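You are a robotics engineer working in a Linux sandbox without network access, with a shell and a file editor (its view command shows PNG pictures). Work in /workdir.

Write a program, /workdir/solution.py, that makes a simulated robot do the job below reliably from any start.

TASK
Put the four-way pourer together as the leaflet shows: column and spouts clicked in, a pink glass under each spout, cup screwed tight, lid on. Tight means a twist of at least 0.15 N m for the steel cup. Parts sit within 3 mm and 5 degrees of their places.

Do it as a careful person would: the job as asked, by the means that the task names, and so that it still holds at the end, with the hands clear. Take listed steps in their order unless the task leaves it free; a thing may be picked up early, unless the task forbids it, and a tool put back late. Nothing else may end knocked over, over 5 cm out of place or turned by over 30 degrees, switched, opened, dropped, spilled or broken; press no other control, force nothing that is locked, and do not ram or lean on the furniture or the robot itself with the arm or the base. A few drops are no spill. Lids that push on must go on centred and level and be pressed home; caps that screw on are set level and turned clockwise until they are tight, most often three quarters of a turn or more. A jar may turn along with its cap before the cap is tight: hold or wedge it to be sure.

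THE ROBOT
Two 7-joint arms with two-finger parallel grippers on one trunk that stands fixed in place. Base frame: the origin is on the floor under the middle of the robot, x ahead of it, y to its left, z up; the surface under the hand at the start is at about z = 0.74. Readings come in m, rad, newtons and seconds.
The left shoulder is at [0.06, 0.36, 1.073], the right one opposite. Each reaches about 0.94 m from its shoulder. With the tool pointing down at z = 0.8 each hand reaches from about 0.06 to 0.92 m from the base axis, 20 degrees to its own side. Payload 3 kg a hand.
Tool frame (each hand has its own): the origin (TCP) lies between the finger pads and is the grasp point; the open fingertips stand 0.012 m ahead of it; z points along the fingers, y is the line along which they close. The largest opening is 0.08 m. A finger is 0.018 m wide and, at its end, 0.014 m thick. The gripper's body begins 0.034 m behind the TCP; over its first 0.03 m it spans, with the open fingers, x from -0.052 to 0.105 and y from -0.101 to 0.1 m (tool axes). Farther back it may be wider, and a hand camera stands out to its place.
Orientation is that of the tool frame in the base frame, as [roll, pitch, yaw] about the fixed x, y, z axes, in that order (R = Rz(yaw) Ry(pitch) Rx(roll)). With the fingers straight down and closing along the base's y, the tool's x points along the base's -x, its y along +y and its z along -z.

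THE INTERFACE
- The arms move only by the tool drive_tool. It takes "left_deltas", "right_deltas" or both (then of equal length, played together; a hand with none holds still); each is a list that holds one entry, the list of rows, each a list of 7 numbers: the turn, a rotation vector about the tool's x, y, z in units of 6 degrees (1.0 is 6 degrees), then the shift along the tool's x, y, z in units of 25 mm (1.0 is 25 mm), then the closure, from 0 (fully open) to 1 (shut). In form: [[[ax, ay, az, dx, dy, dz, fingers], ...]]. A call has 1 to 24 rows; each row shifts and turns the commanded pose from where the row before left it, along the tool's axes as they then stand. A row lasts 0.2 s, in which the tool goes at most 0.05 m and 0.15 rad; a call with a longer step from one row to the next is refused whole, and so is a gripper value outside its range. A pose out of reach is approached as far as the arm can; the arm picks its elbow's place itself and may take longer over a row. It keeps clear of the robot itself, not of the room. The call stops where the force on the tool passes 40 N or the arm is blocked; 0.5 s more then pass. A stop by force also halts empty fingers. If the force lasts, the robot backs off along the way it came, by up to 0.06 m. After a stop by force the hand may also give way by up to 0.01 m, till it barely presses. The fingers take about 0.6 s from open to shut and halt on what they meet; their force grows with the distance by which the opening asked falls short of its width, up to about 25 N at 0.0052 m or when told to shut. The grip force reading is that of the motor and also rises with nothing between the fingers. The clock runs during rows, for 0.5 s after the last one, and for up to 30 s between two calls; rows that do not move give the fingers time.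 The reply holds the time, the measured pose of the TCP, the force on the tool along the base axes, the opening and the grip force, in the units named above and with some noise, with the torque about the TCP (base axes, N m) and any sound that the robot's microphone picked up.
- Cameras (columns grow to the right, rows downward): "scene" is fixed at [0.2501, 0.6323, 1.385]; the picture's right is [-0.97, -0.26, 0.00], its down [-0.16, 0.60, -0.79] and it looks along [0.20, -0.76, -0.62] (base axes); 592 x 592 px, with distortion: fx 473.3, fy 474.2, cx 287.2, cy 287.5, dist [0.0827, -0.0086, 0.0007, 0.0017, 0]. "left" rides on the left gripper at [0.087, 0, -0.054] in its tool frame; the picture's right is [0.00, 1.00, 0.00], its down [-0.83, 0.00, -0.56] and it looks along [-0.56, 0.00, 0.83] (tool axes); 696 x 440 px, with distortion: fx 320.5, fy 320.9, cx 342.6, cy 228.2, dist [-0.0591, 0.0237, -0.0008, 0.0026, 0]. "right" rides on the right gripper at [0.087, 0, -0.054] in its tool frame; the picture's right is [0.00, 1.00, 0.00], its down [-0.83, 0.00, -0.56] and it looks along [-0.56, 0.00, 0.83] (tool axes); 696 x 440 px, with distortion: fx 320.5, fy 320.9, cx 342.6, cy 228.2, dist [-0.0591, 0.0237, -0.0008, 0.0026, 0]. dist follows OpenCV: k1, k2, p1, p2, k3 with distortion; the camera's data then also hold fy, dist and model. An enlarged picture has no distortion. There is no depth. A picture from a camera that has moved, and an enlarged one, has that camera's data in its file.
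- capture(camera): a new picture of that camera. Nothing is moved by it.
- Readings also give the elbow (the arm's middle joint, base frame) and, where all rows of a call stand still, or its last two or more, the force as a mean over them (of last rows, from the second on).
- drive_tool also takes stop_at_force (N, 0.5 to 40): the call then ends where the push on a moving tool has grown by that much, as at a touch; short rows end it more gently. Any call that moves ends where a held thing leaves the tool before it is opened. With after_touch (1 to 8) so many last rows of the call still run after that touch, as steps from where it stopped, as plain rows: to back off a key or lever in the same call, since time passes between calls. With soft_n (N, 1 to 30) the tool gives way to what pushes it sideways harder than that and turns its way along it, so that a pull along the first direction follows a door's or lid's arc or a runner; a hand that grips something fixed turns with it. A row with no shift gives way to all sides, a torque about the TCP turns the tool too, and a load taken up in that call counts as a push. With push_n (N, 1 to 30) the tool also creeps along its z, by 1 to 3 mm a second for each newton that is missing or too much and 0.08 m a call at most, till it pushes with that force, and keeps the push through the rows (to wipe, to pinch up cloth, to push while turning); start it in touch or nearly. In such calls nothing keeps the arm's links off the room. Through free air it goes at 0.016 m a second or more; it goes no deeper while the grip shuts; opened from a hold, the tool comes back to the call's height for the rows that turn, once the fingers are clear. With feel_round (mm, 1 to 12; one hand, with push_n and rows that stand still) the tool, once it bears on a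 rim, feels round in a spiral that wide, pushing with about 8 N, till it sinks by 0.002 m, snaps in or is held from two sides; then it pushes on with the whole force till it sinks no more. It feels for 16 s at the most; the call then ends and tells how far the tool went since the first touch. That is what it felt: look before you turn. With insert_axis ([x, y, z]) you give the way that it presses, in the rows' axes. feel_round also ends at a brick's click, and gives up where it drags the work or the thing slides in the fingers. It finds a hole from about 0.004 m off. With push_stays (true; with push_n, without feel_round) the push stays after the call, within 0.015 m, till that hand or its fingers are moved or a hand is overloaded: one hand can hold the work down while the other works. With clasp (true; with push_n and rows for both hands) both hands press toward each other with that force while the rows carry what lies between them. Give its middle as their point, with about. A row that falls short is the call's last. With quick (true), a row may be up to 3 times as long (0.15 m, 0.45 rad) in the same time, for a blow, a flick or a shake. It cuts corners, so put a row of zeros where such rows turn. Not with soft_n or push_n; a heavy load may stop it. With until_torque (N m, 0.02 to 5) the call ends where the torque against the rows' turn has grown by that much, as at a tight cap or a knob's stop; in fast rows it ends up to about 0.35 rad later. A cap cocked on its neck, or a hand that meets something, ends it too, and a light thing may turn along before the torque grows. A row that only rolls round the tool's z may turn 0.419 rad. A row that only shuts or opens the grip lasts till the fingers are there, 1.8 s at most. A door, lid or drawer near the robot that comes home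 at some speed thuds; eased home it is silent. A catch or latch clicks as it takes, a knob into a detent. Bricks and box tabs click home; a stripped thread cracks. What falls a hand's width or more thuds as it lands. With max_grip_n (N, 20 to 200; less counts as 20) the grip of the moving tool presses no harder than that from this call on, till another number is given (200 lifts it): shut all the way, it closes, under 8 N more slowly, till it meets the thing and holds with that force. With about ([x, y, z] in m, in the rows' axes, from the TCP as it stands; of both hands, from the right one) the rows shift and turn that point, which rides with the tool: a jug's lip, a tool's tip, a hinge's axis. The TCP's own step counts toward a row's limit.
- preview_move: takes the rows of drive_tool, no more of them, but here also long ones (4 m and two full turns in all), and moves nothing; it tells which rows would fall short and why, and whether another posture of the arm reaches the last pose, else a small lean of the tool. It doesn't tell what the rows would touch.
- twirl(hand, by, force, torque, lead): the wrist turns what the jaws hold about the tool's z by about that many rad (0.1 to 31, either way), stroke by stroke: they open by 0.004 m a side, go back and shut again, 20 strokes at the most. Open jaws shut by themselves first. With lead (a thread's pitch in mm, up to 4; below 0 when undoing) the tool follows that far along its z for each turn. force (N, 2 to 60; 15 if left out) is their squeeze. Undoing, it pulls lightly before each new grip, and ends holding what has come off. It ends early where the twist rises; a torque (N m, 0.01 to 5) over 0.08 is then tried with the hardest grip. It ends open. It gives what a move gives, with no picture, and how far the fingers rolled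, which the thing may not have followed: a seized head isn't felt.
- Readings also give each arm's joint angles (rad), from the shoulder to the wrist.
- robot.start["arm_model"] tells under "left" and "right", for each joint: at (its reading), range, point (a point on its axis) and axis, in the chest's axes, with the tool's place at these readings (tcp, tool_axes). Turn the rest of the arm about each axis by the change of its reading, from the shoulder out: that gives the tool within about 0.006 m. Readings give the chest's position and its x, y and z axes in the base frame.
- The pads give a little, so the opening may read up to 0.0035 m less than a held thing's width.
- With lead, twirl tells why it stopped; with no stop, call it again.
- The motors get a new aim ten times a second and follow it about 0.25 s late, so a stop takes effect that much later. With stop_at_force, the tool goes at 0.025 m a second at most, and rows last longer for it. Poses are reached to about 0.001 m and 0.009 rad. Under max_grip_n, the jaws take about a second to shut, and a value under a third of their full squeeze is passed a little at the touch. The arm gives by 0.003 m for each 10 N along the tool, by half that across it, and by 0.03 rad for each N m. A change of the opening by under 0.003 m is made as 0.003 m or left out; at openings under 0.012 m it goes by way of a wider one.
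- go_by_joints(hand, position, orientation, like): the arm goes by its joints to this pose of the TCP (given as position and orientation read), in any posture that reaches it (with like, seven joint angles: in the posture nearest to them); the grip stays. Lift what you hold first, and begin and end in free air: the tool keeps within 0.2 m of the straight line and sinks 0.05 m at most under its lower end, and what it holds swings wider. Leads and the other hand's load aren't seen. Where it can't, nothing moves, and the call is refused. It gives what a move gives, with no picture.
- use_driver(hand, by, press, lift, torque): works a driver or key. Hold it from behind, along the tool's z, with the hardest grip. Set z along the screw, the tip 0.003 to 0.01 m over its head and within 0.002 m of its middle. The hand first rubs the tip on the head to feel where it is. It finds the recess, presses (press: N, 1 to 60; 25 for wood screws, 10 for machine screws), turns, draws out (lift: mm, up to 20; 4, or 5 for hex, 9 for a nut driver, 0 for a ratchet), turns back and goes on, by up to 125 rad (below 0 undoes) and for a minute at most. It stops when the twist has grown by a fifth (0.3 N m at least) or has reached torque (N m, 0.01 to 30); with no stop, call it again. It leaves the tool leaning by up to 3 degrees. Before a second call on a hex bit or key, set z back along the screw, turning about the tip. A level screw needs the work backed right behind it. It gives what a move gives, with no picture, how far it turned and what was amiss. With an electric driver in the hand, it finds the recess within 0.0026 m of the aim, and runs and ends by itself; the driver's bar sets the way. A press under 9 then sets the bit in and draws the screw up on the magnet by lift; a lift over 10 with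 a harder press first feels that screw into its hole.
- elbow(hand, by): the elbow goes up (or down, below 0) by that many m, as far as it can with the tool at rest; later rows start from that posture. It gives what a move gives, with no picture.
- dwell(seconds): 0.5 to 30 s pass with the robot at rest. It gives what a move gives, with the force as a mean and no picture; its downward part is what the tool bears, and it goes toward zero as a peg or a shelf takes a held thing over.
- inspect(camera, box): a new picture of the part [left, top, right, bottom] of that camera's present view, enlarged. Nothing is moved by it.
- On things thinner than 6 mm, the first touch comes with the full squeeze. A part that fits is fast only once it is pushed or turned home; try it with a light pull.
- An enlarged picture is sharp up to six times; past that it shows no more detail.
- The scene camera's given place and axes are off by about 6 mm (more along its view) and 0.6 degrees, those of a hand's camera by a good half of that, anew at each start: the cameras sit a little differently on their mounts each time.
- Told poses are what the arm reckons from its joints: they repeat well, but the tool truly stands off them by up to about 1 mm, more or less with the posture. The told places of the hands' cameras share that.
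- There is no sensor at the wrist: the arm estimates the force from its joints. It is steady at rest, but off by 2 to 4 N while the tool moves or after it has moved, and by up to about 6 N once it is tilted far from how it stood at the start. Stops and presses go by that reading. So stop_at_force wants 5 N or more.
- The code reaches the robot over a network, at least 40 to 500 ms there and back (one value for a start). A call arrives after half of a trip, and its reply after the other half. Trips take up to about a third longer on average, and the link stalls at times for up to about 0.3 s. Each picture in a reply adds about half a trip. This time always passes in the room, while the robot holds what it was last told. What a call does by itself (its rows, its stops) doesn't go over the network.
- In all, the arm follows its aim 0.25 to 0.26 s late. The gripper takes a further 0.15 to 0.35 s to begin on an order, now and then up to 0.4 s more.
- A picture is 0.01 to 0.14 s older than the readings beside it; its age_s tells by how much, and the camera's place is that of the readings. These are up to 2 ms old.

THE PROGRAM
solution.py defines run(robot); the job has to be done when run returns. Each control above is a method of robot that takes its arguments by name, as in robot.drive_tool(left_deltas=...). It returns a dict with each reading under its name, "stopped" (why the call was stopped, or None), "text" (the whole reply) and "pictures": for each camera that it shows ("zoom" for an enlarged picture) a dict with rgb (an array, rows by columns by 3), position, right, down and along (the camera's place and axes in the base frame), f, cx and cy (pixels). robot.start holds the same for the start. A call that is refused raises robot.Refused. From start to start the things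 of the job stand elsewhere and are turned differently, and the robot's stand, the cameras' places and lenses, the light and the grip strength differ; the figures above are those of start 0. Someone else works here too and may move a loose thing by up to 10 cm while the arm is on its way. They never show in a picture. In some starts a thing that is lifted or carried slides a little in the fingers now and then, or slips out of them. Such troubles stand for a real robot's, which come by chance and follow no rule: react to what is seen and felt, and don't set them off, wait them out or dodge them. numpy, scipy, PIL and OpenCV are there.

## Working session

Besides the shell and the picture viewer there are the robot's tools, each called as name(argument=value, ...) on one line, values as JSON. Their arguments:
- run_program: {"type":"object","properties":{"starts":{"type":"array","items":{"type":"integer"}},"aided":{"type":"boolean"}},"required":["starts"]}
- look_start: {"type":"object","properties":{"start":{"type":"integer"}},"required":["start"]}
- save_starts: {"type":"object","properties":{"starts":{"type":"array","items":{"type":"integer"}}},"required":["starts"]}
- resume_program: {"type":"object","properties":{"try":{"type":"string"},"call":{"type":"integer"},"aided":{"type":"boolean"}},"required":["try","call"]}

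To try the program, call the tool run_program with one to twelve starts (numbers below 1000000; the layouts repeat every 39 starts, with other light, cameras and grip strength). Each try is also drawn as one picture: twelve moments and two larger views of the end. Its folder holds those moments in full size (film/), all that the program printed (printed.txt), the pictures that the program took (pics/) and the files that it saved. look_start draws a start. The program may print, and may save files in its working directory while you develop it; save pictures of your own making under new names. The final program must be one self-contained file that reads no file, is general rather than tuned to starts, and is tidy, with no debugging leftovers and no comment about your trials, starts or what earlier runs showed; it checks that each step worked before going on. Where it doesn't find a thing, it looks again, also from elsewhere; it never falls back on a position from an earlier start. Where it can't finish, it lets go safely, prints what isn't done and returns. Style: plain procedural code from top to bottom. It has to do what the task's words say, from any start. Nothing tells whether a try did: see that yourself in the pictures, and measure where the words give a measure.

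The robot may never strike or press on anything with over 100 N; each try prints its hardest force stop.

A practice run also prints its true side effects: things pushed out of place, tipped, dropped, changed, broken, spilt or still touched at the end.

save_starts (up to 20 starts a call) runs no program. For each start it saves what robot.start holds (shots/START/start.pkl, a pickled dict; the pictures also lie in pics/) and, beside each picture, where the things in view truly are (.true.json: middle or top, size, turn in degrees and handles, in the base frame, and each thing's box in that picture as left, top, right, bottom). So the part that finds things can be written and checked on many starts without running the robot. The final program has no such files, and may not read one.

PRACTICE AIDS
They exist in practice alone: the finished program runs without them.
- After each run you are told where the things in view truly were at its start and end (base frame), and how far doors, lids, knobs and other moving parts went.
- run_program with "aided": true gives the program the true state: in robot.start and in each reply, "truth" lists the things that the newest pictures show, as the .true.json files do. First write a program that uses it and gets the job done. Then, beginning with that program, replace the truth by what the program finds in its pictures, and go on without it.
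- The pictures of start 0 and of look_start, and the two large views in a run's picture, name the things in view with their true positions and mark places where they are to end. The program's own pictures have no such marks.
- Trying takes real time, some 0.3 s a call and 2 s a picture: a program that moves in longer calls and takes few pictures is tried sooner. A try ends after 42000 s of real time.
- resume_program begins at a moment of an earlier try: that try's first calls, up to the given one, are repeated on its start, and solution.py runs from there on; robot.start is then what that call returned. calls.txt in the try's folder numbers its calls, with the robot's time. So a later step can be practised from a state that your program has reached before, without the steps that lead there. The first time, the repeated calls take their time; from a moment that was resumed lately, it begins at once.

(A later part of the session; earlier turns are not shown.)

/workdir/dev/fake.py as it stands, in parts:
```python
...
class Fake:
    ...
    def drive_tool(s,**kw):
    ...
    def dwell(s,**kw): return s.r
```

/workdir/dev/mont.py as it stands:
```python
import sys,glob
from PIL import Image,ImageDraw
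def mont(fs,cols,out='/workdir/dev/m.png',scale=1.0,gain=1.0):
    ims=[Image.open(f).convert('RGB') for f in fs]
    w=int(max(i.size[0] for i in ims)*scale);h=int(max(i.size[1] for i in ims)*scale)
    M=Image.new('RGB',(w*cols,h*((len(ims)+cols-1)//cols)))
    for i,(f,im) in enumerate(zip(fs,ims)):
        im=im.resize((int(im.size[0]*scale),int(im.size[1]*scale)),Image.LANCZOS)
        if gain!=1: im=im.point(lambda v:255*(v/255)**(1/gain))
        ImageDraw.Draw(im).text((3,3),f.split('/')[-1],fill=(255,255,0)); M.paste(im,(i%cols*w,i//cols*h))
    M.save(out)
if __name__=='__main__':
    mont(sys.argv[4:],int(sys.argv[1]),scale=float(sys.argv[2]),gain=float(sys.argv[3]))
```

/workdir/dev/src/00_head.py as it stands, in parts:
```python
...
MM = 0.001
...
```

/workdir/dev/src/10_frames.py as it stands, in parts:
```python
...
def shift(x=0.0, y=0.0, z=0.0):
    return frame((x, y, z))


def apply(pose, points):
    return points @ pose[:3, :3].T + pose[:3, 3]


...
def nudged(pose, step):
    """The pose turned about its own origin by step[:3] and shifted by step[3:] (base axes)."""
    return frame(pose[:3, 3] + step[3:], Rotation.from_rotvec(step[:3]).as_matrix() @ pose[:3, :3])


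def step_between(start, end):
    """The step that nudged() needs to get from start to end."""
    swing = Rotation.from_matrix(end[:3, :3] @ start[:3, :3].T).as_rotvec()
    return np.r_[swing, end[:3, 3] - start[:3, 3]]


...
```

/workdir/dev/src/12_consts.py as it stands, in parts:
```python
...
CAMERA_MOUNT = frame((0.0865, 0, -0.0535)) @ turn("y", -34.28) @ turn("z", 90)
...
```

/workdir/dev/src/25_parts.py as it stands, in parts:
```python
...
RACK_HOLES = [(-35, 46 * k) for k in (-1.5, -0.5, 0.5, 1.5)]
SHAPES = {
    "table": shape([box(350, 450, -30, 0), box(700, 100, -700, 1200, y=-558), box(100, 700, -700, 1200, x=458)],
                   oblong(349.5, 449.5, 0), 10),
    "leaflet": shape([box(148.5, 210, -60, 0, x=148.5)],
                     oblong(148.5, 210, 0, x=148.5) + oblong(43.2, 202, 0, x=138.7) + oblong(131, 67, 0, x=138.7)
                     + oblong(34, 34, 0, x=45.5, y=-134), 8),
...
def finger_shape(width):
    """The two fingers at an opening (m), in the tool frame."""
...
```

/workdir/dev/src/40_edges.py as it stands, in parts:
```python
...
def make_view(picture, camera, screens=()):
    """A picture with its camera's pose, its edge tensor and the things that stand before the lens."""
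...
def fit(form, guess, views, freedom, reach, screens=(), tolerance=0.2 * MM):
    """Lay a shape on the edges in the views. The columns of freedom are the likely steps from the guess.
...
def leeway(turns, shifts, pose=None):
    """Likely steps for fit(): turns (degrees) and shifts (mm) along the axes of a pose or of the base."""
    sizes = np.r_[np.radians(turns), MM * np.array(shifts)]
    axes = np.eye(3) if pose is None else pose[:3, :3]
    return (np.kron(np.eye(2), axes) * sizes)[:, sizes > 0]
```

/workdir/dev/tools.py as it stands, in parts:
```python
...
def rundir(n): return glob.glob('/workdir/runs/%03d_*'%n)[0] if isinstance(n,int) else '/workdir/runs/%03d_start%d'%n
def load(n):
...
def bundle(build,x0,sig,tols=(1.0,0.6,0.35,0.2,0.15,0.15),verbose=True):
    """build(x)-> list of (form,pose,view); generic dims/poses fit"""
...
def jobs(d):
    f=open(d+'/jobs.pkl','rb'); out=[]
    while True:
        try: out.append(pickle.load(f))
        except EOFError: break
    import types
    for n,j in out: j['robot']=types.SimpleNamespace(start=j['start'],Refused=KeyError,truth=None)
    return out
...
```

View /workdir/dev/m.png

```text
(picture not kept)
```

```bash
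cd /workdir/dev; export OMP_NUM_THREADS=1; cat > t22.py <<'E'
exec(open('tools.py').read())
import sys
def tr(run,lo,hi,name='spout',near=None):
    f=open(rundir(run)+'/rec.pkl','rb'); i=0
    while True:
        try: n,kw,r=pickle.load(f)
        except EOFError: break
        if lo<=i<=hi:
            s=''
            if 'left_position' in r: s='L %s w%.4f R %s w%.4f'%(r['left_position'],r['left_width'],r['right_position'],r['right_width'])
            print(i,n,s,r.get('heard',''))
            for t in r.get('truth') or []:
                if t['name']==name and (near is None or norm(np.array(t['centre'][:2])-near)<.05): print('      ',t['centre'],t['tilt'],t['yaw'])
        i+=1
if __name__=='__main__':
    tr((17,0),223,231,near=[.38,.06]); tr((17,2),109,117,near=[.43,.12]); tr((17,4),195,205,near=[.38,.07]); tr((17,4),277,285,near=[.37,.2])
    for s in (0,2,4):
        n,j=jobs(rundir((17,s)))[-1]; print(s, apply(j['things'][2]['pose'],np.c_[RACK_HOLES,[25]*4]*MM).round(4).tolist())
E
python t22.py
```

```text
223 capture  
       [0.377, 0.064, 0.803] 0 10.0
224 inspect  
       [0.377, 0.064, 0.803] 0 10.0
225 go_by_joints L [0.3883, 0.0635, 0.8032] w0.0165 R [0.3101, -0.3797, 1.1499] w0.0120 
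       [0.379, 0.063, 0.789] 2 10.0
226 drive_tool L [0.3874, 0.0634, 0.7842] w0.0165 R [0.3102, -0.3797, 1.1499] w0.0120 
       [0.378, 0.063, 0.77] 2 10.0
227 drive_tool L [0.3874, 0.0633, 0.7843] w0.0297 R [0.3101, -0.3797, 1.15] w0.0120 
       [0.366, 0.062, 0.765] 6 0.0
228 drive_tool L [0.3876, 0.0635, 0.8442] w0.0297 R [0.3102, -0.3797, 1.1499] w0.0120 
       [0.366, 0.063, 0.765] 12 -11.0
229 inspect  
       [0.367, 0.063, 0.766] 9 -41.0
230 drive_tool L [0.3876, 0.0635, 0.844] w0.0417 R [0.3101, -0.3797, 1.15] w0.0120 
       [0.367, 0.063, 0.765] 4 16.0
231 drive_tool L [0.3873, 0.0638, 0.9044] w0.0417 R [0.3101, -0.3797, 1.1499] w0.0120 
       [0.367, 0.063, 0.765] 4 16.0
109 drive_tool L [0.4354, 0.1163, 0.8157] w0.0164 R [0.3105, -0.3799, 1.1507] w0.0360 
       [0.427, 0.116, 0.802] 1 -9.0
110 capture  
       [0.427, 0.116, 0.802] 1 -10.0
111 inspect  
       [0.427, 0.117, 0.802] 1 -10.0
112 go_by_joints L [0.435, 0.1167, 0.8019] w0.0164 R [0.3105, -0.38, 1.1506] w0.0360 
       [0.427, 0.117, 0.788] 1 -9.0
113 drive_tool L [0.4358, 0.117, 0.7823] w0.0164 R [0.3106, -0.3798, 1.1506] w0.0360 
       [0.428, 0.118, 0.769] 1 -9.0
114 drive_tool L [0.4358, 0.117, 0.7824] w0.0304 R [0.3106, -0.3798, 1.1506] w0.0360 
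       [0.437, 0.12, 0.755] 92 98.0
115 drive_tool L [0.4357, 0.1174, 0.8424] w0.0304 R [0.3107, -0.3798, 1.1506] w0.0360 
       [0.437, 0.12, 0.755] 93 101.0
116 inspect  
       [0.437, 0.12, 0.755] 93 100.0
117 drive_tool L [0.4358, 0.1173, 0.8423] w0.0425 R [0.3106, -0.3798, 1.1506] w0.0360 
       [0.437, 0.12, 0.755] 93 101.0
195 drive_tool L [0.3302, 0.4199, 1.1504] w0.0304 R [0.3853, 0.0667, 0.8168] w0.0165 
       [0.378, 0.068, 0.801] 1 -10.0
196 capture  
       [0.377, 0.067, 0.801] 1 -10.0
197 inspect  
       [0.377, 0.067, 0.801] 1 -10.0
198 go_by_joints L [0.3303, 0.4199, 1.1503] w0.0304 R [0.3832, 0.066, 0.8047] w0.0165 
       [0.375, 0.067, 0.789] 1 -9.0
199 drive_tool L [0.3302, 0.4199, 1.1504] w0.0304 R [0.3837, 0.0666, 0.7994] w0.0165 
       [0.375, 0.067, 0.784] 1 -9.0
200 drive_tool L [0.3303, 0.4198, 1.1503] w0.0304 R [0.3853, 0.0667, 0.781] w0.0165 
       [0.377, 0.067, 0.765] 1 -9.0
201 go_by_joints L [0.3303, 0.4198, 1.1504] w0.0304 R [0.3853, 0.0667, 0.781] w0.0165 
       [0.377, 0.067, 0.765] 1 -9.0
202 drive_tool L [0.3303, 0.4199, 1.1503] w0.0304 R [0.3852, 0.0668, 0.781] w0.0306 
       [0.377, 0.067, 0.765] 0 -9.0
203 drive_tool L [0.3305, 0.4199, 1.1503] w0.0304 R [0.3848, 0.0667, 0.8409] w0.0306 
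       [0.377, 0.067, 0.765] 0 -9.0
204 inspect  
       [0.377, 0.067, 0.765] 0 -9.0
205 drive_tool L [0.3303, 0.4198, 1.1503] w0.0424 R [0.3849, 0.0668, 0.8408] w0.0306 
       [0.377, 0.067, 0.765] 0 -9.0
277 drive_tool L [0.3767, 0.2113, 0.8178] w0.0165 R [0.3094, -0.3802, 1.1503] w0.0680 
       [0.374, 0.202, 0.805] 0 77.0
       [0.378, 0.159, 0.765] 0 -7.0
278 capture  
       [0.374, 0.202, 0.804] 0 76.0
       [0.378, 0.159, 0.765] 0 -7.0
279 inspect  
       [0.374, 0.202, 0.804] 0 76.0
       [0.378, 0.159, 0.765] 0 -7.0
280 go_by_joints L [0.382, 0.2145, 0.803] w0.0165 R [0.3096, -0.3802, 1.1502] w0.0680 
       [0.379, 0.206, 0.79] 1 76.0
       [0.378, 0.159, 0.765] 0 -7.0
281 drive_tool L [0.3817, 0.2136, 0.7836] w0.0165 R [0.3098, -0.3801, 1.1502] w0.0680 
       [0.379, 0.205, 0.77] 0 76.0
       [0.378, 0.159, 0.765] 0 -7.0
282 drive_tool L [0.3817, 0.2136, 0.7837] w0.0306 R [0.3097, -0.3801, 1.1502] w0.0680 
       [0.363, 0.191, 0.775] 90 171.0
       [0.377, 0.159, 0.765] 0 -6.0
283 drive_tool L [0.381, 0.2135, 0.8439] w0.0306 R [0.31, -0.3802, 1.1502] w0.0680 
       [0.364, 0.191, 0.775] 91 171.0
       [0.377, 0.159, 0.765] 0 -6.0
284 inspect  
       [0.364, 0.191, 0.775] 91 171.0
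       [0.377, 0.159, 0.765] 0 -6.0
285 drive_tool L [0.3811, 0.2135, 0.8437] w0.0425 R [0.3098, -0.3803, 1.1503] w0.0680 
       [0.364, 0.191, 0.775] 91 171.0
       [0.377, 0.159, 0.765] 0 -6.0
0 [[0.3786, 0.0178, 0.7661], [0.3785, 0.0638, 0.7661], [0.3783, 0.1098, 0.7661], [0.3782, 0.1558, 0.7661]]
2 [[0.4274, 0.1168, 0.7656], [0.4275, 0.1628, 0.7656], [0.4276, 0.2088, 0.7656], [0.4277, 0.2548, 0.7656]]
4 [[0.3782, 0.0689, 0.7668], [0.3784, 0.1149, 0.7668], [0.3786, 0.1609, 0.7668], [0.3788, 0.2069, 0.7668]]
```

```bash
cd /workdir; cat > solution.py <<'E'
import numpy as np
from scipy.spatial.transform import Rotation
def show(tag,r):
    s=[(t['centre'],t['tilt']) for t in r.get('truth',[]) if t['name']=='spout' and abs(t['centre'][0]-.43)+abs(t['centre'][1]-.12)<.06]
    print(tag,r['left_position'],r['left_width'],r['left_wrist_force'],s,r['stopped'])
def run(robot):
    r=robot.start; show('s',r)
    r=robot.dwell(seconds=1); show('dwell',r)
    for w in (.0195,.023,.03):
        r=robot.drive_tool(left_deltas=[[[0]*6+[1-w/.08]]]); show('open',r)
E
```

```text
(no output)
```

resume_program(try="017_start2", call=113, aided=true)

```text
start 2: the program ran to its end; ended at 215 s after 4 calls; force stops 0; side effects: none; picture: runs/018_start2/film.png
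truly, at the start (base frame, m): pourer foot middle [0.591, -0.078, 0.761], turned -88.0 degrees; red cross piece middle [0.62, 0.28, 0.746], turned -81.0 degrees; pink shot glass middle [0.442, -0.046, 0.772], turned -167.0 degrees; pink shot glass middle [0.414, -0.356, 0.772], turned -42.0 degrees; pink shot glass middle [0.593, -0.445, 0.772], turned -128.0 degrees; pink shot glass middle [0.531, -0.367, 0.772], turned 92.0 degrees; red lid middle [0.721, -0.265, 0.754], turned 20.0 degrees; square column middle [0.493, 0.186, 0.801], turned -90.0 degrees; spout middle [0.469, 0.331, 0.749], turned 62.0 degrees; spout middle [0.615, 0.126, 0.749], turned -158.0 degrees; spout middle [0.349, -0.151, 0.749], turned 154.0 degrees; spout middle [0.407, 0.031, 0.749], turned -165.0 degrees; steel cup middle [0.585, -0.268, 0.768], turned 175.0 degrees; pourer leaflet middle [0.84, 0.061, 0.873], turned -85.0 degrees
truly, at the end (base frame, m): pourer foot middle [0.591, -0.078, 0.761], turned -88.0 degrees; red cross piece middle [0.62, 0.28, 0.746], turned -81.0 degrees; pink shot glass middle [0.442, -0.046, 0.772], turned -167.0 degrees; pink shot glass middle [0.414, -0.356, 0.772], turned -42.0 degrees; pink shot glass middle [0.593, -0.445, 0.772], turned -128.0 degrees; pink shot glass middle [0.531, -0.367, 0.772], turned 92.0 degrees; red lid middle [0.721, -0.265, 0.754], turned 20.0 degrees; square column middle [0.591, -0.078, 0.818], turned -88.0 degrees; spout middle [0.469, 0.331, 0.749], turned 62.0 degrees; spout middle [0.429, 0.118, 0.765], turned -39.0 degrees; spout middle [0.349, -0.151, 0.749], turned 154.0 degrees; spout middle [0.407, 0.031, 0.749], turned -165.0 degrees; steel cup middle [0.585, -0.268, 0.768], turned 175.0 degrees; pourer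 leaflet middle [0.84, 0.061, 0.873], turned -85.0 degrees
s [0.436, 0.1172, 0.7824] 0.0164 [3.0, -2.1, 1.5] [([0.428, 0.118, 0.769], 1)] None
dwell [0.436, 0.1172, 0.7825] 0.0164 [3.0, -2.0, 1.5] [([0.428, 0.118, 0.769], 1)] None
open [0.436, 0.1172, 0.7825] 0.0194 [2.9, -2.0, 1.8] [([0.429, 0.118, 0.765], 0)] None
open [0.436, 0.1173, 0.7825] 0.0234 [3.1, -2.0, 1.7] [([0.429, 0.118, 0.765], 0)] None
open [0.436, 0.1172, 0.7825] 0.0304 [3.0, -2.0, 1.7] [([0.429, 0.118, 0.765], 0)] None
```

```bash
cd /workdir; cat > solution.py <<'E'
import numpy as np
from scipy.spatial.transform import Rotation
def sp(r): return [(t['centre'],t['tilt']) for t in r.get('truth',[]) if t['name']=='spout' and abs(t['centre'][0]-.43)+abs(t['centre'][1]-.12)<.06]
def run(robot):
    r=robot.start; R=Rotation.from_euler('xyz',r['left_orientation']).as_matrix()
    def row(dz,w): return [0,0,0]+list(np.array([0,0,dz])@R/.025)+[1-w/.08]
    r=robot.drive_tool(left_deltas=[[row(-.001,0)]*6],stop_at_force=6); print('touch',r['left_position'],sp(r),r['stopped'])
    r=robot.drive_tool(left_deltas=[[row(0,.03)]]); print('open',r['left_position'],sp(r))
    r=robot.drive_tool(left_deltas=[[row(.002,.03)]]); print('up',r['left_position'],sp(r))
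    for h in (0,.002,.004):
        for i in range(10):
            robot.drive_tool(left_deltas=[[row(0,0)]])
            a=robot.drive_tool(left_deltas=[[row(.01,0),row(0,0),row(h-.01,0)]])
            b=robot.drive_tool(left_deltas=[[row(0,.03)]])
            bad=not sp(b) or sp(b)[0][1]>3
            if i==0 or bad: print(h,i,a['left_position'],sp(a),sp(b))
            if bad: return
            if h: robot.drive_tool(left_deltas=[[row(-h,.03)]])
E
```

```text
(no output)
```

resume_program(try="017_start2", call=113, aided=true)

```text
start 2: the program ran to its end; ended at 345 s after 104 calls; force stops 0; side effects: none; picture: runs/019_start2/film.png
truly, at the start (base frame, m): pourer foot middle [0.591, -0.078, 0.761], turned -88.0 degrees; red cross piece middle [0.62, 0.28, 0.746], turned -81.0 degrees; pink shot glass middle [0.442, -0.046, 0.772], turned -167.0 degrees; pink shot glass middle [0.414, -0.356, 0.772], turned -42.0 degrees; pink shot glass middle [0.593, -0.445, 0.772], turned -128.0 degrees; pink shot glass middle [0.531, -0.367, 0.772], turned 92.0 degrees; red lid middle [0.721, -0.265, 0.754], turned 20.0 degrees; square column middle [0.493, 0.186, 0.801], turned -90.0 degrees; spout middle [0.469, 0.331, 0.749], turned 62.0 degrees; spout middle [0.615, 0.126, 0.749], turned -158.0 degrees; spout middle [0.349, -0.151, 0.749], turned 154.0 degrees; spout middle [0.407, 0.031, 0.749], turned -165.0 degrees; steel cup middle [0.585, -0.268, 0.768], turned 175.0 degrees; pourer leaflet middle [0.84, 0.061, 0.873], turned -85.0 degrees
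truly, at the end (base frame, m): pourer foot middle [0.591, -0.078, 0.761], turned -88.0 degrees; red cross piece middle [0.62, 0.28, 0.746], turned -81.0 degrees; pink shot glass middle [0.442, -0.046, 0.772], turned -167.0 degrees; pink shot glass middle [0.414, -0.356, 0.772], turned -42.0 degrees; pink shot glass middle [0.593, -0.445, 0.772], turned -128.0 degrees; pink shot glass middle [0.531, -0.367, 0.772], turned 92.0 degrees; red lid middle [0.721, -0.265, 0.754], turned 20.0 degrees; square column middle [0.591, -0.078, 0.818], turned -88.0 degrees; spout middle [0.469, 0.331, 0.749], turned 62.0 degrees; spout middle [0.334, 0.263, 0.749], turned -32.0 degrees; spout middle [0.349, -0.151, 0.749], turned 154.0 degrees; spout middle [0.407, 0.031, 0.749], turned -165.0 degrees; steel cup middle [0.585, -0.268, 0.768], turned 175.0 degrees; pourer leaflet middle [0.84, 0.061, 0.873], turned -85.0 degrees
touch [0.436, 0.1172, 0.7811] [([0.428, 0.118, 0.767], 1)] stopped in row 5 (left hand): the force on the tool changed by as much as was asked; the commanded pose now lies on the row's line, as far along as the tool got
open [0.436, 0.1172, 0.7811] [([0.428, 0.117, 0.765], 0)]
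up [0.436, 0.117, 0.7831] [([0.428, 0.117, 0.765], 0)]
0 0 [0.4359, 0.1171, 0.7831] [([0.428, 0.118, 0.765], 0)] [([0.428, 0.118, 0.765], 0)]
0.002 0 [0.436, 0.1165, 0.7849] [([0.428, 0.117, 0.767], 0)] [([0.428, 0.117, 0.765], 0)]
0.004 0 [0.4357, 0.1171, 0.7865] [([0.427, 0.117, 0.769], 0)] [([0.427, 0.117, 0.765], 0)]
0.004 7 [0.4362, 0.1171, 0.7869] [([0.429, 0.118, 0.769], 0)] []
```

```bash
cd /workdir/dev; R=../runs; python mont.py 4 0.55 1.0 $(ls $R/017_start4/pics/*.png | sed -n '4,12p') $(ls $R/017_start5/pics/*.png | sed -n '4,6p')
```

```text
(no output)
```

View /workdir/dev/m.png

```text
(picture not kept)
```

```bash
cd /workdir/dev; export OMP_NUM_THREADS=1; cat > t23.py <<'E'
exec(open('tools.py').read())
import sys
log=lambda *a: None
def solve_mount(thing,views):
    form=SHAPES[thing['kind']]; steps=np.zeros(12)
    for reach,freedom in ((24*MM,leeway((1,1,1.5),(8,8,5))),(8*MM,leeway((.5,.5,.5),(3,3,3))),(3*MM,leeway((.5,.5,.5),(1.5,1.5,1.5)))):
        mount,pose=nudged(np.eye(4),steps[:6]),nudged(thing['pose'],steps[6:])
        fits=[fit(form,pose,[dict(v,camera=v['camera']@mount)],freedom,reach) for v in views]
        best=max(f[1] for f in fits)
        sightings=[(v['camera'],inv(v['camera']@mount)@f[0]) for v,f in zip(views,fits) if f[1]>0.7*best]
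        def misfit(steps):
            mount, pose = nudged(np.eye(4), steps[:6]), nudged(thing["pose"], steps[6:])
            errors = [step_between(pose, camera @ mount @ seen) for camera, seen in sightings] + [0.2 * steps[:6]]
            return (np.array(errors) * [0.15, 0.15, 0.2, 1, 1, 1] / MM).ravel()[:-3]
        r=least_squares(misfit,steps,loss='soft_l1',f_scale=.5); steps=r.x
        print('  ',np.array([f[1] for f in fits]),np.degrees(steps[:3]),steps[3:6]/MM,'res %.2f %.2f'%(r.fun.std(),abs(r.fun).max()),(nudged(thing['pose'],steps[6:])[:3,3]*1000).round(1),np.degrees(steps[6:8]))
    return steps,r
for run in eval(sys.argv[1]):
    P,C=load(run); J=[j for n,j in jobs(rundir(run)) if j['surveyed']][0]
    i=0
    while i<len(P)-5 and i<50:
        if all('zoom' in p['file'] and p['hand']==P[i]['hand'] for p in P[i:i+5]):
            h=P[i]['hand']; th=dict(J['things'][3 if h=='right' else 2]); th['pose']=shift(-.003,-.008)@th['pose']
            print(run,i,h); s,r=solve_mount(th,[make_view(p,p['tool']@CAMERA_MOUNT,[(finger_shape(p['width']),p['tool'])]) for p in P[i:i+5]]); i+=5
            if h=='left': break
        else: i+=1
    print([t['centre'] for t in C[0][2]['truth'] if t['name']=='pourer foot'])
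E
python t23.py "[(17,4),(17,0),(17,5)]"
```

```text
(17, 4) 4 right
   [0.84 0.84 0.81 0.83 0.85] [ 0.04  0.51 -0.36] [ 3.21  2.71 -5.15] res 0.36 0.96 [ 448.5 -147.1  741.2] [-0.33  0.13]
   [0.84 0.84 0.81 0.83 0.85] [ 0.04  0.52 -0.38] [ 3.14  2.71 -5.14] res 0.35 0.96 [ 448.5 -147.1  741.2] [-0.34  0.14]
   [0.84 0.84 0.81 0.83 0.85] [ 0.04  0.54 -0.4 ] [ 3.04  2.68 -5.13] res 0.35 0.96 [ 448.5 -147.1  741.1] [-0.35  0.14]
(17, 4) 13 right
   [0.88 0.81 0.83 0.82 0.85] [ 0.06  0.59 -0.48] [ 2.44  3.13 -5.97] res 0.41 1.31 [ 448.2 -146.6  742. ] [-0.28  0.09]
   [0.88 0.81 0.83 0.82 0.85] [ 0.06  0.61 -0.49] [ 2.38  3.14 -5.98] res 0.41 1.30 [ 448.2 -146.6  742. ] [-0.28  0.09]
   [0.88 0.81 0.83 0.82 0.85] [ 0.07  0.62 -0.51] [ 2.31  3.2  -5.99] res 0.41 1.29 [ 448.2 -146.6  742. ] [-0.29  0.1 ]
(17, 4) 26 right
   [0.82 0.88 0.81 0.82 0.83] [ 0.04  0.52 -0.42] [ 2.7   2.96 -5.58] res 0.43 1.05 [ 448.3 -147.   741.8] [-0.31  0.09]
   [0.82 0.88 0.81 0.82 0.83] [ 0.05  0.54 -0.44] [ 2.62  2.99 -5.58] res 0.43 1.05 [ 448.3 -147.   741.8] [-0.32  0.09]
   [0.82 0.88 0.81 0.82 0.83] [ 0.05  0.54 -0.44] [ 2.6   2.99 -5.58] res 0.43 1.04 [ 448.3 -147.   741.8] [-0.32  0.1 ]
(17, 4) 31 left
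   [0.69 0.69 0.77 0.73 0.66] [ 0.26 -0.01  0.21] [-0.78  3.51  7.25] res 0.21 0.64 [412.6 137.  740.5] [0.03 0.09]
   [0.69 0.69 0.77 0.73 0.66] [ 0.27 -0.    0.21] [-0.8   3.53  7.26] res 0.20 0.62 [412.5 137.  740.5] [0.04 0.09]
   [0.69 0.69 0.77 0.73 0.66] [ 0.27 -0.    0.21] [-0.8   3.54  7.26] res 0.20 0.62 [412.5 137.  740.5] [0.04 0.09]
[[0.45, -0.146, 0.761]]
(17, 0) 4 right
   [0.79 0.83 0.83 0.81 0.89] [ 0.19  0.03 -0.12] [ 2.5  -2.03 -5.43] res 0.17 0.51 [584.  -69.8 740. ] [0.11 0.09]
   [0.79 0.83 0.83 0.81 0.89] [ 0.19  0.03 -0.12] [ 2.5  -2.02 -5.43] res 0.17 0.50 [584.  -69.8 740. ] [0.11 0.09]
   [0.79 0.83 0.83 0.81 0.89] [ 0.19  0.03 -0.12] [ 2.5  -2.01 -5.43] res 0.17 0.50 [584.  -69.8 740. ] [0.11 0.09]
(17, 0) 9 left
   [0.68 0.83 0.75 0.84 0.79] [ 0.21 -0.04  0.15] [0.39 3.73 5.7 ] res 0.17 0.48 [413.5  86.5 741.4] [-0.03 -0.04]
   [0.68 0.83 0.75 0.84 0.79] [ 0.22 -0.04  0.16] [0.4  3.75 5.72] res 0.16 0.47 [413.5  86.5 741.4] [-0.03 -0.04]
   [0.68 0.83 0.75 0.84 0.79] [ 0.22 -0.04  0.16] [0.41 3.75 5.72] res 0.16 0.47 [413.5  86.5 741.4] [-0.03 -0.04]
[[0.584, -0.07, 0.761]]
(17, 5) 4 right
   [0.88 0.86 0.81 0.82 0.88] [ 0.09  0.22 -0.19] [-1.92 -0.06 -0.71] res 0.17 0.40 [ 394.3 -121.9  740.4] [-0.08  0.03]
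   [0.88 0.86 0.81 0.82 0.88] [ 0.09  0.23 -0.19] [-1.94 -0.05 -0.72] res 0.16 0.37 [ 394.3 -121.9  740.4] [-0.08  0.03]
   [0.88 0.86 0.81 0.82 0.88] [ 0.09  0.23 -0.19] [-1.94 -0.06 -0.71] res 0.16 0.37 [ 394.3 -121.9  740.4] [-0.08  0.03]
(17, 5) 9 left
   [0.87 0.83 0.88 0.9  0.81] [ 0.32  0.13 -0.42] [-3.51  0.92 -2.41] res 0.17 0.46 [412.8 186.  740.7] [0.02 0.04]
   [0.87 0.83 0.88 0.9  0.81] [ 0.33  0.13 -0.42] [-3.51  0.96 -2.42] res 0.17 0.46 [412.8 186.  740.7] [0.02 0.04]
   [0.87 0.83 0.88 0.9  0.81] [ 0.33  0.13 -0.42] [-3.5   0.97 -2.42] res 0.17 0.46 [412.8 186.  740.7] [0.02 0.04]
[[0.395, -0.122, 0.761]]
```

```bash
cd /workdir/dev; export OMP_NUM_THREADS=1; cat > t24.py <<'E'
import sys; sys.argv.append('[]'); sys.argv[1]='[]'
exec(open('t23.py').read())
for run,idx,h in (((17,4),[4,13,26],'right'),((17,4),[31],'left'),((17,0),[4],'right'),((17,5),[4],'right'),((17,2),[4],'right')):
    P,C=load(run); J=[j for n,j in jobs(rundir(run)) if j['surveyed']][0]
    V=[make_view(p,p['tool']@CAMERA_MOUNT,[(finger_shape(p['width']),p['tool'])]) for i in idx for p in P[i:i+5]]
    th=J['things'][3 if h=='right' else 2]; s,r=solve_mount(th,V); form=SHAPES[th['kind']]
    if len(idx)>1: print(np.r_[r.fun,0,0,0].reshape(-1,6))
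    def build(x):
        m=nudged(np.eye(4),s[:6]+d6(x[:6])); pose=nudged(th['pose'],s[6:]+d6(x[6:12]))
        return [(form,pose,dict(v,camera=v['camera']@m,focal=v['focal']*(1+x[12:14]/100),centre=v['centre']+x[14:16]*v['focal']/320)) for v in V]
    for sg in ([1e-3]*4,[1,1,3,3]):
        x,e=bundle(build,np.zeros(16),[1,1,1,5,5,5]*2+sg); print(x,'\n',e)
E
python t24.py
```

```text
   [0.84 0.84 0.81 0.83 0.85 0.88 0.81 0.83 0.82 0.85 0.83 0.88 0.81 0.82 0.83] [ 0.05  0.56 -0.5 ] [ 2.72  2.95 -5.62] res 0.42 1.06 [ 448.3 -146.9  741.7] [-0.31  0.1 ]
   [0.84 0.84 0.81 0.83 0.85 0.88 0.81 0.83 0.82 0.85 0.82 0.88 0.81 0.82 0.83] [ 0.05  0.58 -0.52] [ 2.63  2.97 -5.62] res 0.42 1.05 [ 448.3 -146.9  741.7] [-0.31  0.1 ]
   [0.84 0.84 0.81 0.83 0.85 0.88 0.81 0.83 0.82 0.85 0.82 0.88 0.81 0.82 0.83] [ 0.05  0.59 -0.52] [ 2.58  2.96 -5.61] res 0.42 1.04 [ 448.3 -146.9  741.7] [-0.32  0.1 ]
[[-0.35 -0.67 -0.01  0.13 -0.09  0.07]
 [-0.08  0.19 -0.21  0.33  0.17 -0.11]
 [ 0.29  0.2  -0.41 -0.57 -0.04 -0.93]
 [-0.18 -0.03 -0.21  0.82 -1.04  0.34]
 [ 0.05  0.36  0.21 -0.14  0.08  0.09]
 [ 0.3  -0.13  0.06 -0.01 -0.09 -0.23]
 [ 0.37  0.2  -0.23 -0.85  0.68 -0.42]
 [-0.27  0.04 -0.06  0.78 -0.88  0.32]
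 [ 0.26 -0.16  0.21 -0.96  0.69 -0.05]
 [-0.39 -0.02  0.43  0.23  0.51  0.11]
 [-0.19  0.29  0.39  0.96 -0.25  0.44]
 [-0.14 -0.26 -0.23 -0.09 -0.45  0.29]
 [ 0.26  0.02 -0.31 -0.73  0.25 -0.6 ]
 [-0.2   0.08  0.26  0.61 -0.83  0.35]
 [ 0.3  -0.28  0.15 -0.63  0.96 -0.19]
 [ 0.03  0.31 -0.37  0.    0.    0.  ]]
share 0.60 rms 0.56
[-0.04  0.49 -0.87 -2.53  0.    0.01 -0.08  0.01  1.01 -0.29 -0.04  0.13 -0.    0.    0.    0.  ] 
 [0.02 0.04 0.06 0.19 0.11 0.06 0.02 0.02 0.07 0.02 0.01 0.05 0.   0.   0.   0.  ]
share 0.61 rms 0.54
[-0.62  0.5  -0.72 -1.84  0.5  -2.01 -0.08  0.05  0.82 -0.3  -0.04 -0.01  0.6   0.67  0.88  4.  ] 
 [0.06 0.05 0.06 0.23 0.16 0.6  0.02 0.02 0.07 0.02 0.01 0.06 0.22 0.22 0.3  0.43]
   [0.69 0.69 0.77 0.73 0.66] [ 0.26 -0.01  0.21] [-0.78  3.51  7.25] res 0.21 0.64 [412.6 137.  740.5] [0.03 0.09]
   [0.69 0.69 0.77 0.73 0.66] [ 0.27 -0.    0.21] [-0.8   3.53  7.26] res 0.20 0.62 [412.5 137.  740.5] [0.04 0.09]
   [0.69 0.69 0.77 0.73 0.66] [ 0.27 -0.    0.21] [-0.8   3.54  7.26] res 0.20 0.62 [412.5 137.  740.5] [0.04 0.09]
share 0.58 rms 0.51
[ 0.07  0.67 -0.81 -3.11  0.34 -0.02 -0.02 -0.05  0.92 -0.03  0.02 -0.02 -0.    0.    0.   -0.  ] 
 [0.04 0.09 0.15 0.43 0.2  0.08 0.03 0.05 0.17 0.02 0.02 0.07 0.   0.   0.   0.  ]
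share 0.58 rms 0.50
[ 0.1   0.69 -0.76 -2.81 -0.02  0.87 -0.01 -0.07  0.87 -0.02  0.02  0.02 -0.42 -0.27  0.51 -0.61] 
 [0.11 0.1  0.16 0.51 0.26 0.89 0.03 0.05 0.18 0.02 0.02 0.09 0.36 0.35 0.58 0.7 ]
   [0.79 0.83 0.83 0.81 0.89] [ 0.18  0.03 -0.12] [ 2.49 -2.04 -5.43] res 0.17 0.51 [584.  -69.8 740. ] [0.11 0.09]
   [0.79 0.83 0.83 0.81 0.89] [ 0.19  0.03 -0.12] [ 2.5  -2.02 -5.43] res 0.17 0.50 [584.  -69.8 740. ] [0.11 0.09]
   [0.79 0.83 0.83 0.81 0.89] [ 0.19  0.03 -0.12] [ 2.5  -2.01 -5.43] res 0.17 0.50 [584.  -69.8 740. ] [0.11 0.09]
share 0.78 rms 0.41
[-0.02 -0.02  0.08  0.14 -0.08  0.06  0.02 -0.01 -0.08  0.08 -0.02 -0.03 -0.    0.   -0.    0.  ] 
 [0.03 0.05 0.09 0.26 0.16 0.08 0.03 0.03 0.1  0.02 0.02 0.06 0.   0.   0.   0.  ]
share 0.79 rms 0.39
[-0.22 -0.02  0.06 -0.01 -0.4  -0.45  0.03 -0.02 -0.05  0.09 -0.03 -0.11  0.1   0.36 -0.18  0.86] 
 [0.08 0.06 0.09 0.32 0.21 0.74 0.03 0.03 0.1  0.02 0.02 0.08 0.28 0.28 0.44 0.52]
   [0.88 0.86 0.81 0.82 0.88] [ 0.09  0.22 -0.19] [-1.92 -0.06 -0.71] res 0.17 0.40 [ 394.3 -121.9  740.4] [-0.08  0.03]
   [0.88 0.86 0.81 0.82 0.88] [ 0.09  0.23 -0.19] [-1.94 -0.05 -0.72] res 0.16 0.37 [ 394.3 -121.9  740.4] [-0.08  0.03]
   [0.88 0.86 0.81 0.82 0.88] [ 0.09  0.23 -0.19] [-1.94 -0.06 -0.71] res 0.16 0.37 [ 394.3 -121.9  740.4] [-0.08  0.03]
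share 0.82 rms 0.39
[-0.04 -0.02  0.01  0.09 -0.27  0.18  0.07  0.09 -0.01 -0.05  0.01 -0.21 -0.    0.    0.   -0.  ] 
 [0.03 0.05 0.08 0.25 0.14 0.07 0.02 0.03 0.09 0.02 0.02 0.06 0.   0.   0.   0.  ]
share 0.83 rms 0.38
[ 0.06 -0.06  0.04  0.23 -1.02  0.38  0.07  0.07 -0.05 -0.05  0.01 -0.21 -0.11  0.1  -0.08 -1.45] 
 [0.08 0.06 0.08 0.3  0.19 0.67 0.02 0.03 0.09 0.02 0.02 0.08 0.26 0.26 0.37 0.5 ]
   [0.79 0.86 0.82 0.83 0.89] [-0.1   0.06 -0.21] [-2.31 -5.26  3.56] res 0.23 0.56 [590.5 -78.  739.5] [-0.02 -0.03]
   [0.79 0.86 0.82 0.83 0.89] [-0.1   0.06 -0.2 ] [-2.29 -5.27  3.56] res 0.22 0.55 [590.5 -78.  739.5] [-0.02 -0.02]
   [0.79 0.86 0.82 0.83 0.89] [-0.1   0.06 -0.2 ] [-2.29 -5.27  3.56] res 0.22 0.55 [590.5 -78.  739.5] [-0.02 -0.02]
share 0.80 rms 0.40
[-0.   -0.09  0.11  0.47 -0.04  0.1  -0.01  0.08 -0.12 -0.   -0.07 -0.16 -0.    0.   -0.   -0.  ] 
 [0.03 0.04 0.08 0.22 0.13 0.07 0.02 0.03 0.08 0.02 0.02 0.05 0.   0.   0.   0.  ]
share 0.81 rms 0.38
[ 0.04 -0.14  0.1   0.18 -0.92 -1.34 -0.    0.06 -0.11  0.   -0.07 -0.23  0.52  0.72 -0.66 -1.3 ] 
 [0.07 0.05 0.08 0.28 0.18 0.62 0.03 0.03 0.09 0.02 0.02 0.07 0.24 0.24 0.38 0.43]
```

```bash
cd /workdir/dev; ./L 017_start5 'PICK|PUT|inhand|seen|down|felt|force|TROUBLE|>|refit|lifted|refus|detour' 260 | tail -32; python - <<'E'
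exec(open('tools.py').read())
f=open(rundir((17,5))+'/rec.pkl','rb'); C=[]
while True:
    try: C.append(pickle.load(f))
    except EOFError: break
for i,(n,kw,r) in list(enumerate(C))[-22:]:
    if 'right_position' in r: print(i,n,r['right_position'],r['right_orientation'],r['right_joint angles'],r['right_elbow'],r['right_wrist_force'])
E
```

```text
[136 201] PICK spout left 10.05 lean 45 tilt 46 0.018 [0.59 0.02 0.75] to rack
[145 218] lifted 0.016 41.8
[145 218] PUT spout rack 5.944 tilt 45 [0.38 0.16 0.75]
[149 226] inhand [0. 0.12 0. -0.37 -0.38 -0.44] 0.539 ERR [1.4 0.1 0.8] tilt 0/1
[149 226] seen rack [0. 0. 0.34 -0.32 0.95 1.05] 0.9 
[151 230] down [-0.08 -0.02 0.27 0.29 -0.11 -2.21] [-0.3, -0.3, 0.8]
[154 232] PICK cup right 4.282 lean 20 tilt 53 0.056 [0.61 -0.12 0.77] to table
[164 251] lifted 0.056 41.9
[164 251] PUT cup table 3.222 tilt 20 [0.66 0.05 0.74]
[169 256] inhand [-0. -0.29 -0. -0.02 -0.08 -0.02] 0.624 ERR [-1.5 0.9 1.7] tilt 0/0
[171 259] > drive_tool stopped in row 3: TOUCH
[171 259] down [-0.01 0.28 0.09 0.25 -0.57 0.38] [0.4, 0.2, -0.8]
[174 261] PICK spout right 7.824 lean 30 tilt 61 0.018 [0.29 0.17 0.75] to rack
[177 264] refused it found no way there; nothing moved
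[177 264] detour
[185 277] lifted 0.016 42.3
[185 277] PUT spout rack 4.772 tilt 30 [0.38 0.21 0.75]
[186 278] > drive_tool right hand out of reach, approached as far as the arm can: row 3 (row 3: the arm would meet the other arm; short by 0.018 m and 0.0 rad)
[186 278] TROUBLE the right arm fell short of its aim
[188 280] > drive_tool right hand out of reach, approached as far as the arm can: row 1 (row 1: the arm would meet the other arm; short by 0.03 m and 0.0 rad)
[188 280] TROUBLE the right arm fell short of its aim
[190 282] > drive_tool right hand out of reach, approached as far as the arm can: row 1 (row 1: the arm would meet the other arm; short by 0.03 m and 0.0 rad)
[190 282] TROUBLE the right arm fell short of its aim
[192 284] > drive_tool right hand out of reach, approached as far as the arm can: row 1 (row 1: the arm would meet the other arm; short by 0.03 m and 0.0 rad)
[192 284] TROUBLE the right arm fell short of its aim
[194 286] > drive_tool right hand out of reach, approached as far as the arm can: row 1 (row 1: the arm would meet the other arm; short by 0.03 m and 0.0 rad)
[194 286] TROUBLE the right arm fell short of its aim
[196 288] > drive_tool right hand out of reach, approached as far as the arm can: row 1 (row 1: the arm would meet the other arm; short by 0.03 m and 0.0 rad)
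[196 288] TROUBLE the right arm fell short of its aim
[197 288] refused it found no way there; nothing moved
[197 288] detour
[198 288] refused it found no way there; nothing moved
175 drive_tool [0.6637, 0.0474, 0.8567] [3.138, 0.344, -1.965] [0.298, 0.737, 0.309, 1.698, 0.017, 0.463, -0.689] [0.3109, -0.2558, 1.2542] [-0.8, 1.1, -1.9]
176 drive_tool [0.6633, 0.0481, 0.8958] [3.138, 0.342, -1.965] [0.288, 0.665, 0.323, 1.705, 0.026, 0.524, -0.679] [0.2979, -0.2622, 1.2739] [-0.1, 1.0, -1.7]
177 go_by_joints [0.4499, -0.2399, 1.1006] [-3.139, 0.002, -2.3] [0.154, -0.456, 0.131, 2.454, 0.061, 1.138, -0.595] [-0.0069, -0.3589, 1.3932] [0.1, 1.5, -1.8]
178 go_by_joints [0.2859, 0.1708, 0.8172] [3.137, -1.066, -0.174] [0.923, 0.74, 0.56, 1.974, -1.529, 1.438, -0.529] [0.185, -0.1219, 1.2591] [-0.2, 1.1, -1.0]
180 drive_tool [0.2862, 0.1706, 0.817] [3.136, -1.067, -0.169] [0.923, 0.738, 0.56, 1.977, -1.534, 1.433, -0.529] [0.185, -0.1229, 1.2598] [-0.7, 0.9, -1.7]
181 go_by_joints [0.2843, 0.1714, 0.7875] [3.14, -1.068, -0.162] [0.948, 0.805, 0.532, 1.948, -1.569, 1.428, -0.494] [0.1881, -0.1099, 1.241] [-1.1, 1.3, -1.6]
182 drive_tool [0.284, 0.1709, 0.7559] [3.138, -1.068, -0.162] [0.972, 0.88, 0.504, 1.908, -1.597, 1.422, -0.461] [0.1901, -0.0982, 1.2189] [0.2, 0.8, -1.2]
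183 drive_tool [0.2841, 0.1708, 0.756] [-3.136, -1.065, -0.175] [0.97, 0.878, 0.504, 1.908, -1.593, 1.421, -0.457] [0.1908, -0.099, 1.219] [-1.4, 1.8, -1.3]
184 drive_tool [0.2844, 0.1705, 0.8063] [-3.136, -1.063, -0.174] [0.941, 0.754, 0.539, 1.972, -1.539, 1.419, -0.51] [0.1839, -0.1178, 1.2551] [-0.3, 2.0, -3.0]
185 drive_tool [0.2849, 0.171, 0.8685] [-3.135, -1.065, -0.176] [0.906, 0.609, 0.583, 2.026, -1.468, 1.415, -0.592] [0.1708, -0.145, 1.2931] [-0.4, 0.6, -1.7]
186 drive_tool [0.2849, 0.1711, 0.8681] [-3.136, -1.063, -0.175] [0.906, 0.611, 0.583, 2.026, -1.468, 1.415, -0.592] [0.1708, -0.145, 1.2931] [-0.4, 0.6, -1.8]
187 drive_tool [0.285, 0.1711, 0.8682] [-3.136, -1.063, -0.175] [0.906, 0.609, 0.583, 2.026, -1.468, 1.415, -0.592] [0.1708, -0.145, 1.2931] [-0.4, 0.6, -1.8]
188 drive_tool [0.2849, 0.1711, 0.8681] [-3.136, -1.063, -0.175] [0.906, 0.611, 0.583, 2.026, -1.468, 1.415, -0.592] [0.1708, -0.145, 1.2931] [-0.4, 0.6, -1.8]
189 drive_tool [0.2849, 0.1711, 0.8681] [-3.136, -1.063, -0.175] [0.906, 0.611, 0.583, 2.026, -1.468, 1.415, -0.592] [0.1708, -0.145, 1.2931] [-0.4, 0.6, -1.8]
190 drive_tool [0.2849, 0.1711, 0.8682] [-3.136, -1.063, -0.175] [0.906, 0.611, 0.583, 2.026, -1.468, 1.415, -0.592] [0.1708, -0.145, 1.2931] [-0.4, 0.6, -1.8]
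191 drive_tool [0.2849, 0.1711, 0.8681] [-3.136, -1.063, -0.175] [0.906, 0.611, 0.583, 2.026, -1.468, 1.415, -0.592] [0.1708, -0.145, 1.2931] [-0.4, 0.7, -1.8]
192 drive_tool [0.2849, 0.1711, 0.8681] [-3.136, -1.063, -0.175] [0.906, 0.611, 0.583, 2.026, -1.468, 1.415, -0.592] [0.1708, -0.145, 1.2931] [-0.5, 0.7, -1.8]
193 drive_tool [0.2849, 0.1711, 0.8682] [-3.136, -1.063, -0.175] [0.906, 0.611, 0.583, 2.026, -1.468, 1.415, -0.592] [0.1708, -0.145, 1.2931] [-0.4, 0.7, -1.8]
194 drive_tool [0.2849, 0.1711, 0.8681] [-3.136, -1.063, -0.175] [0.906, 0.611, 0.583, 2.026, -1.468, 1.415, -0.592] [0.1708, -0.145, 1.2931] [-0.4, 0.7, -1.8]
195 drive_tool [0.2849, 0.1711, 0.8681] [-3.136, -1.063, -0.175] [0.906, 0.611, 0.583, 2.026, -1.468, 1.415, -0.592] [0.1708, -0.145, 1.2931] [-0.4, 0.7, -1.8]
```

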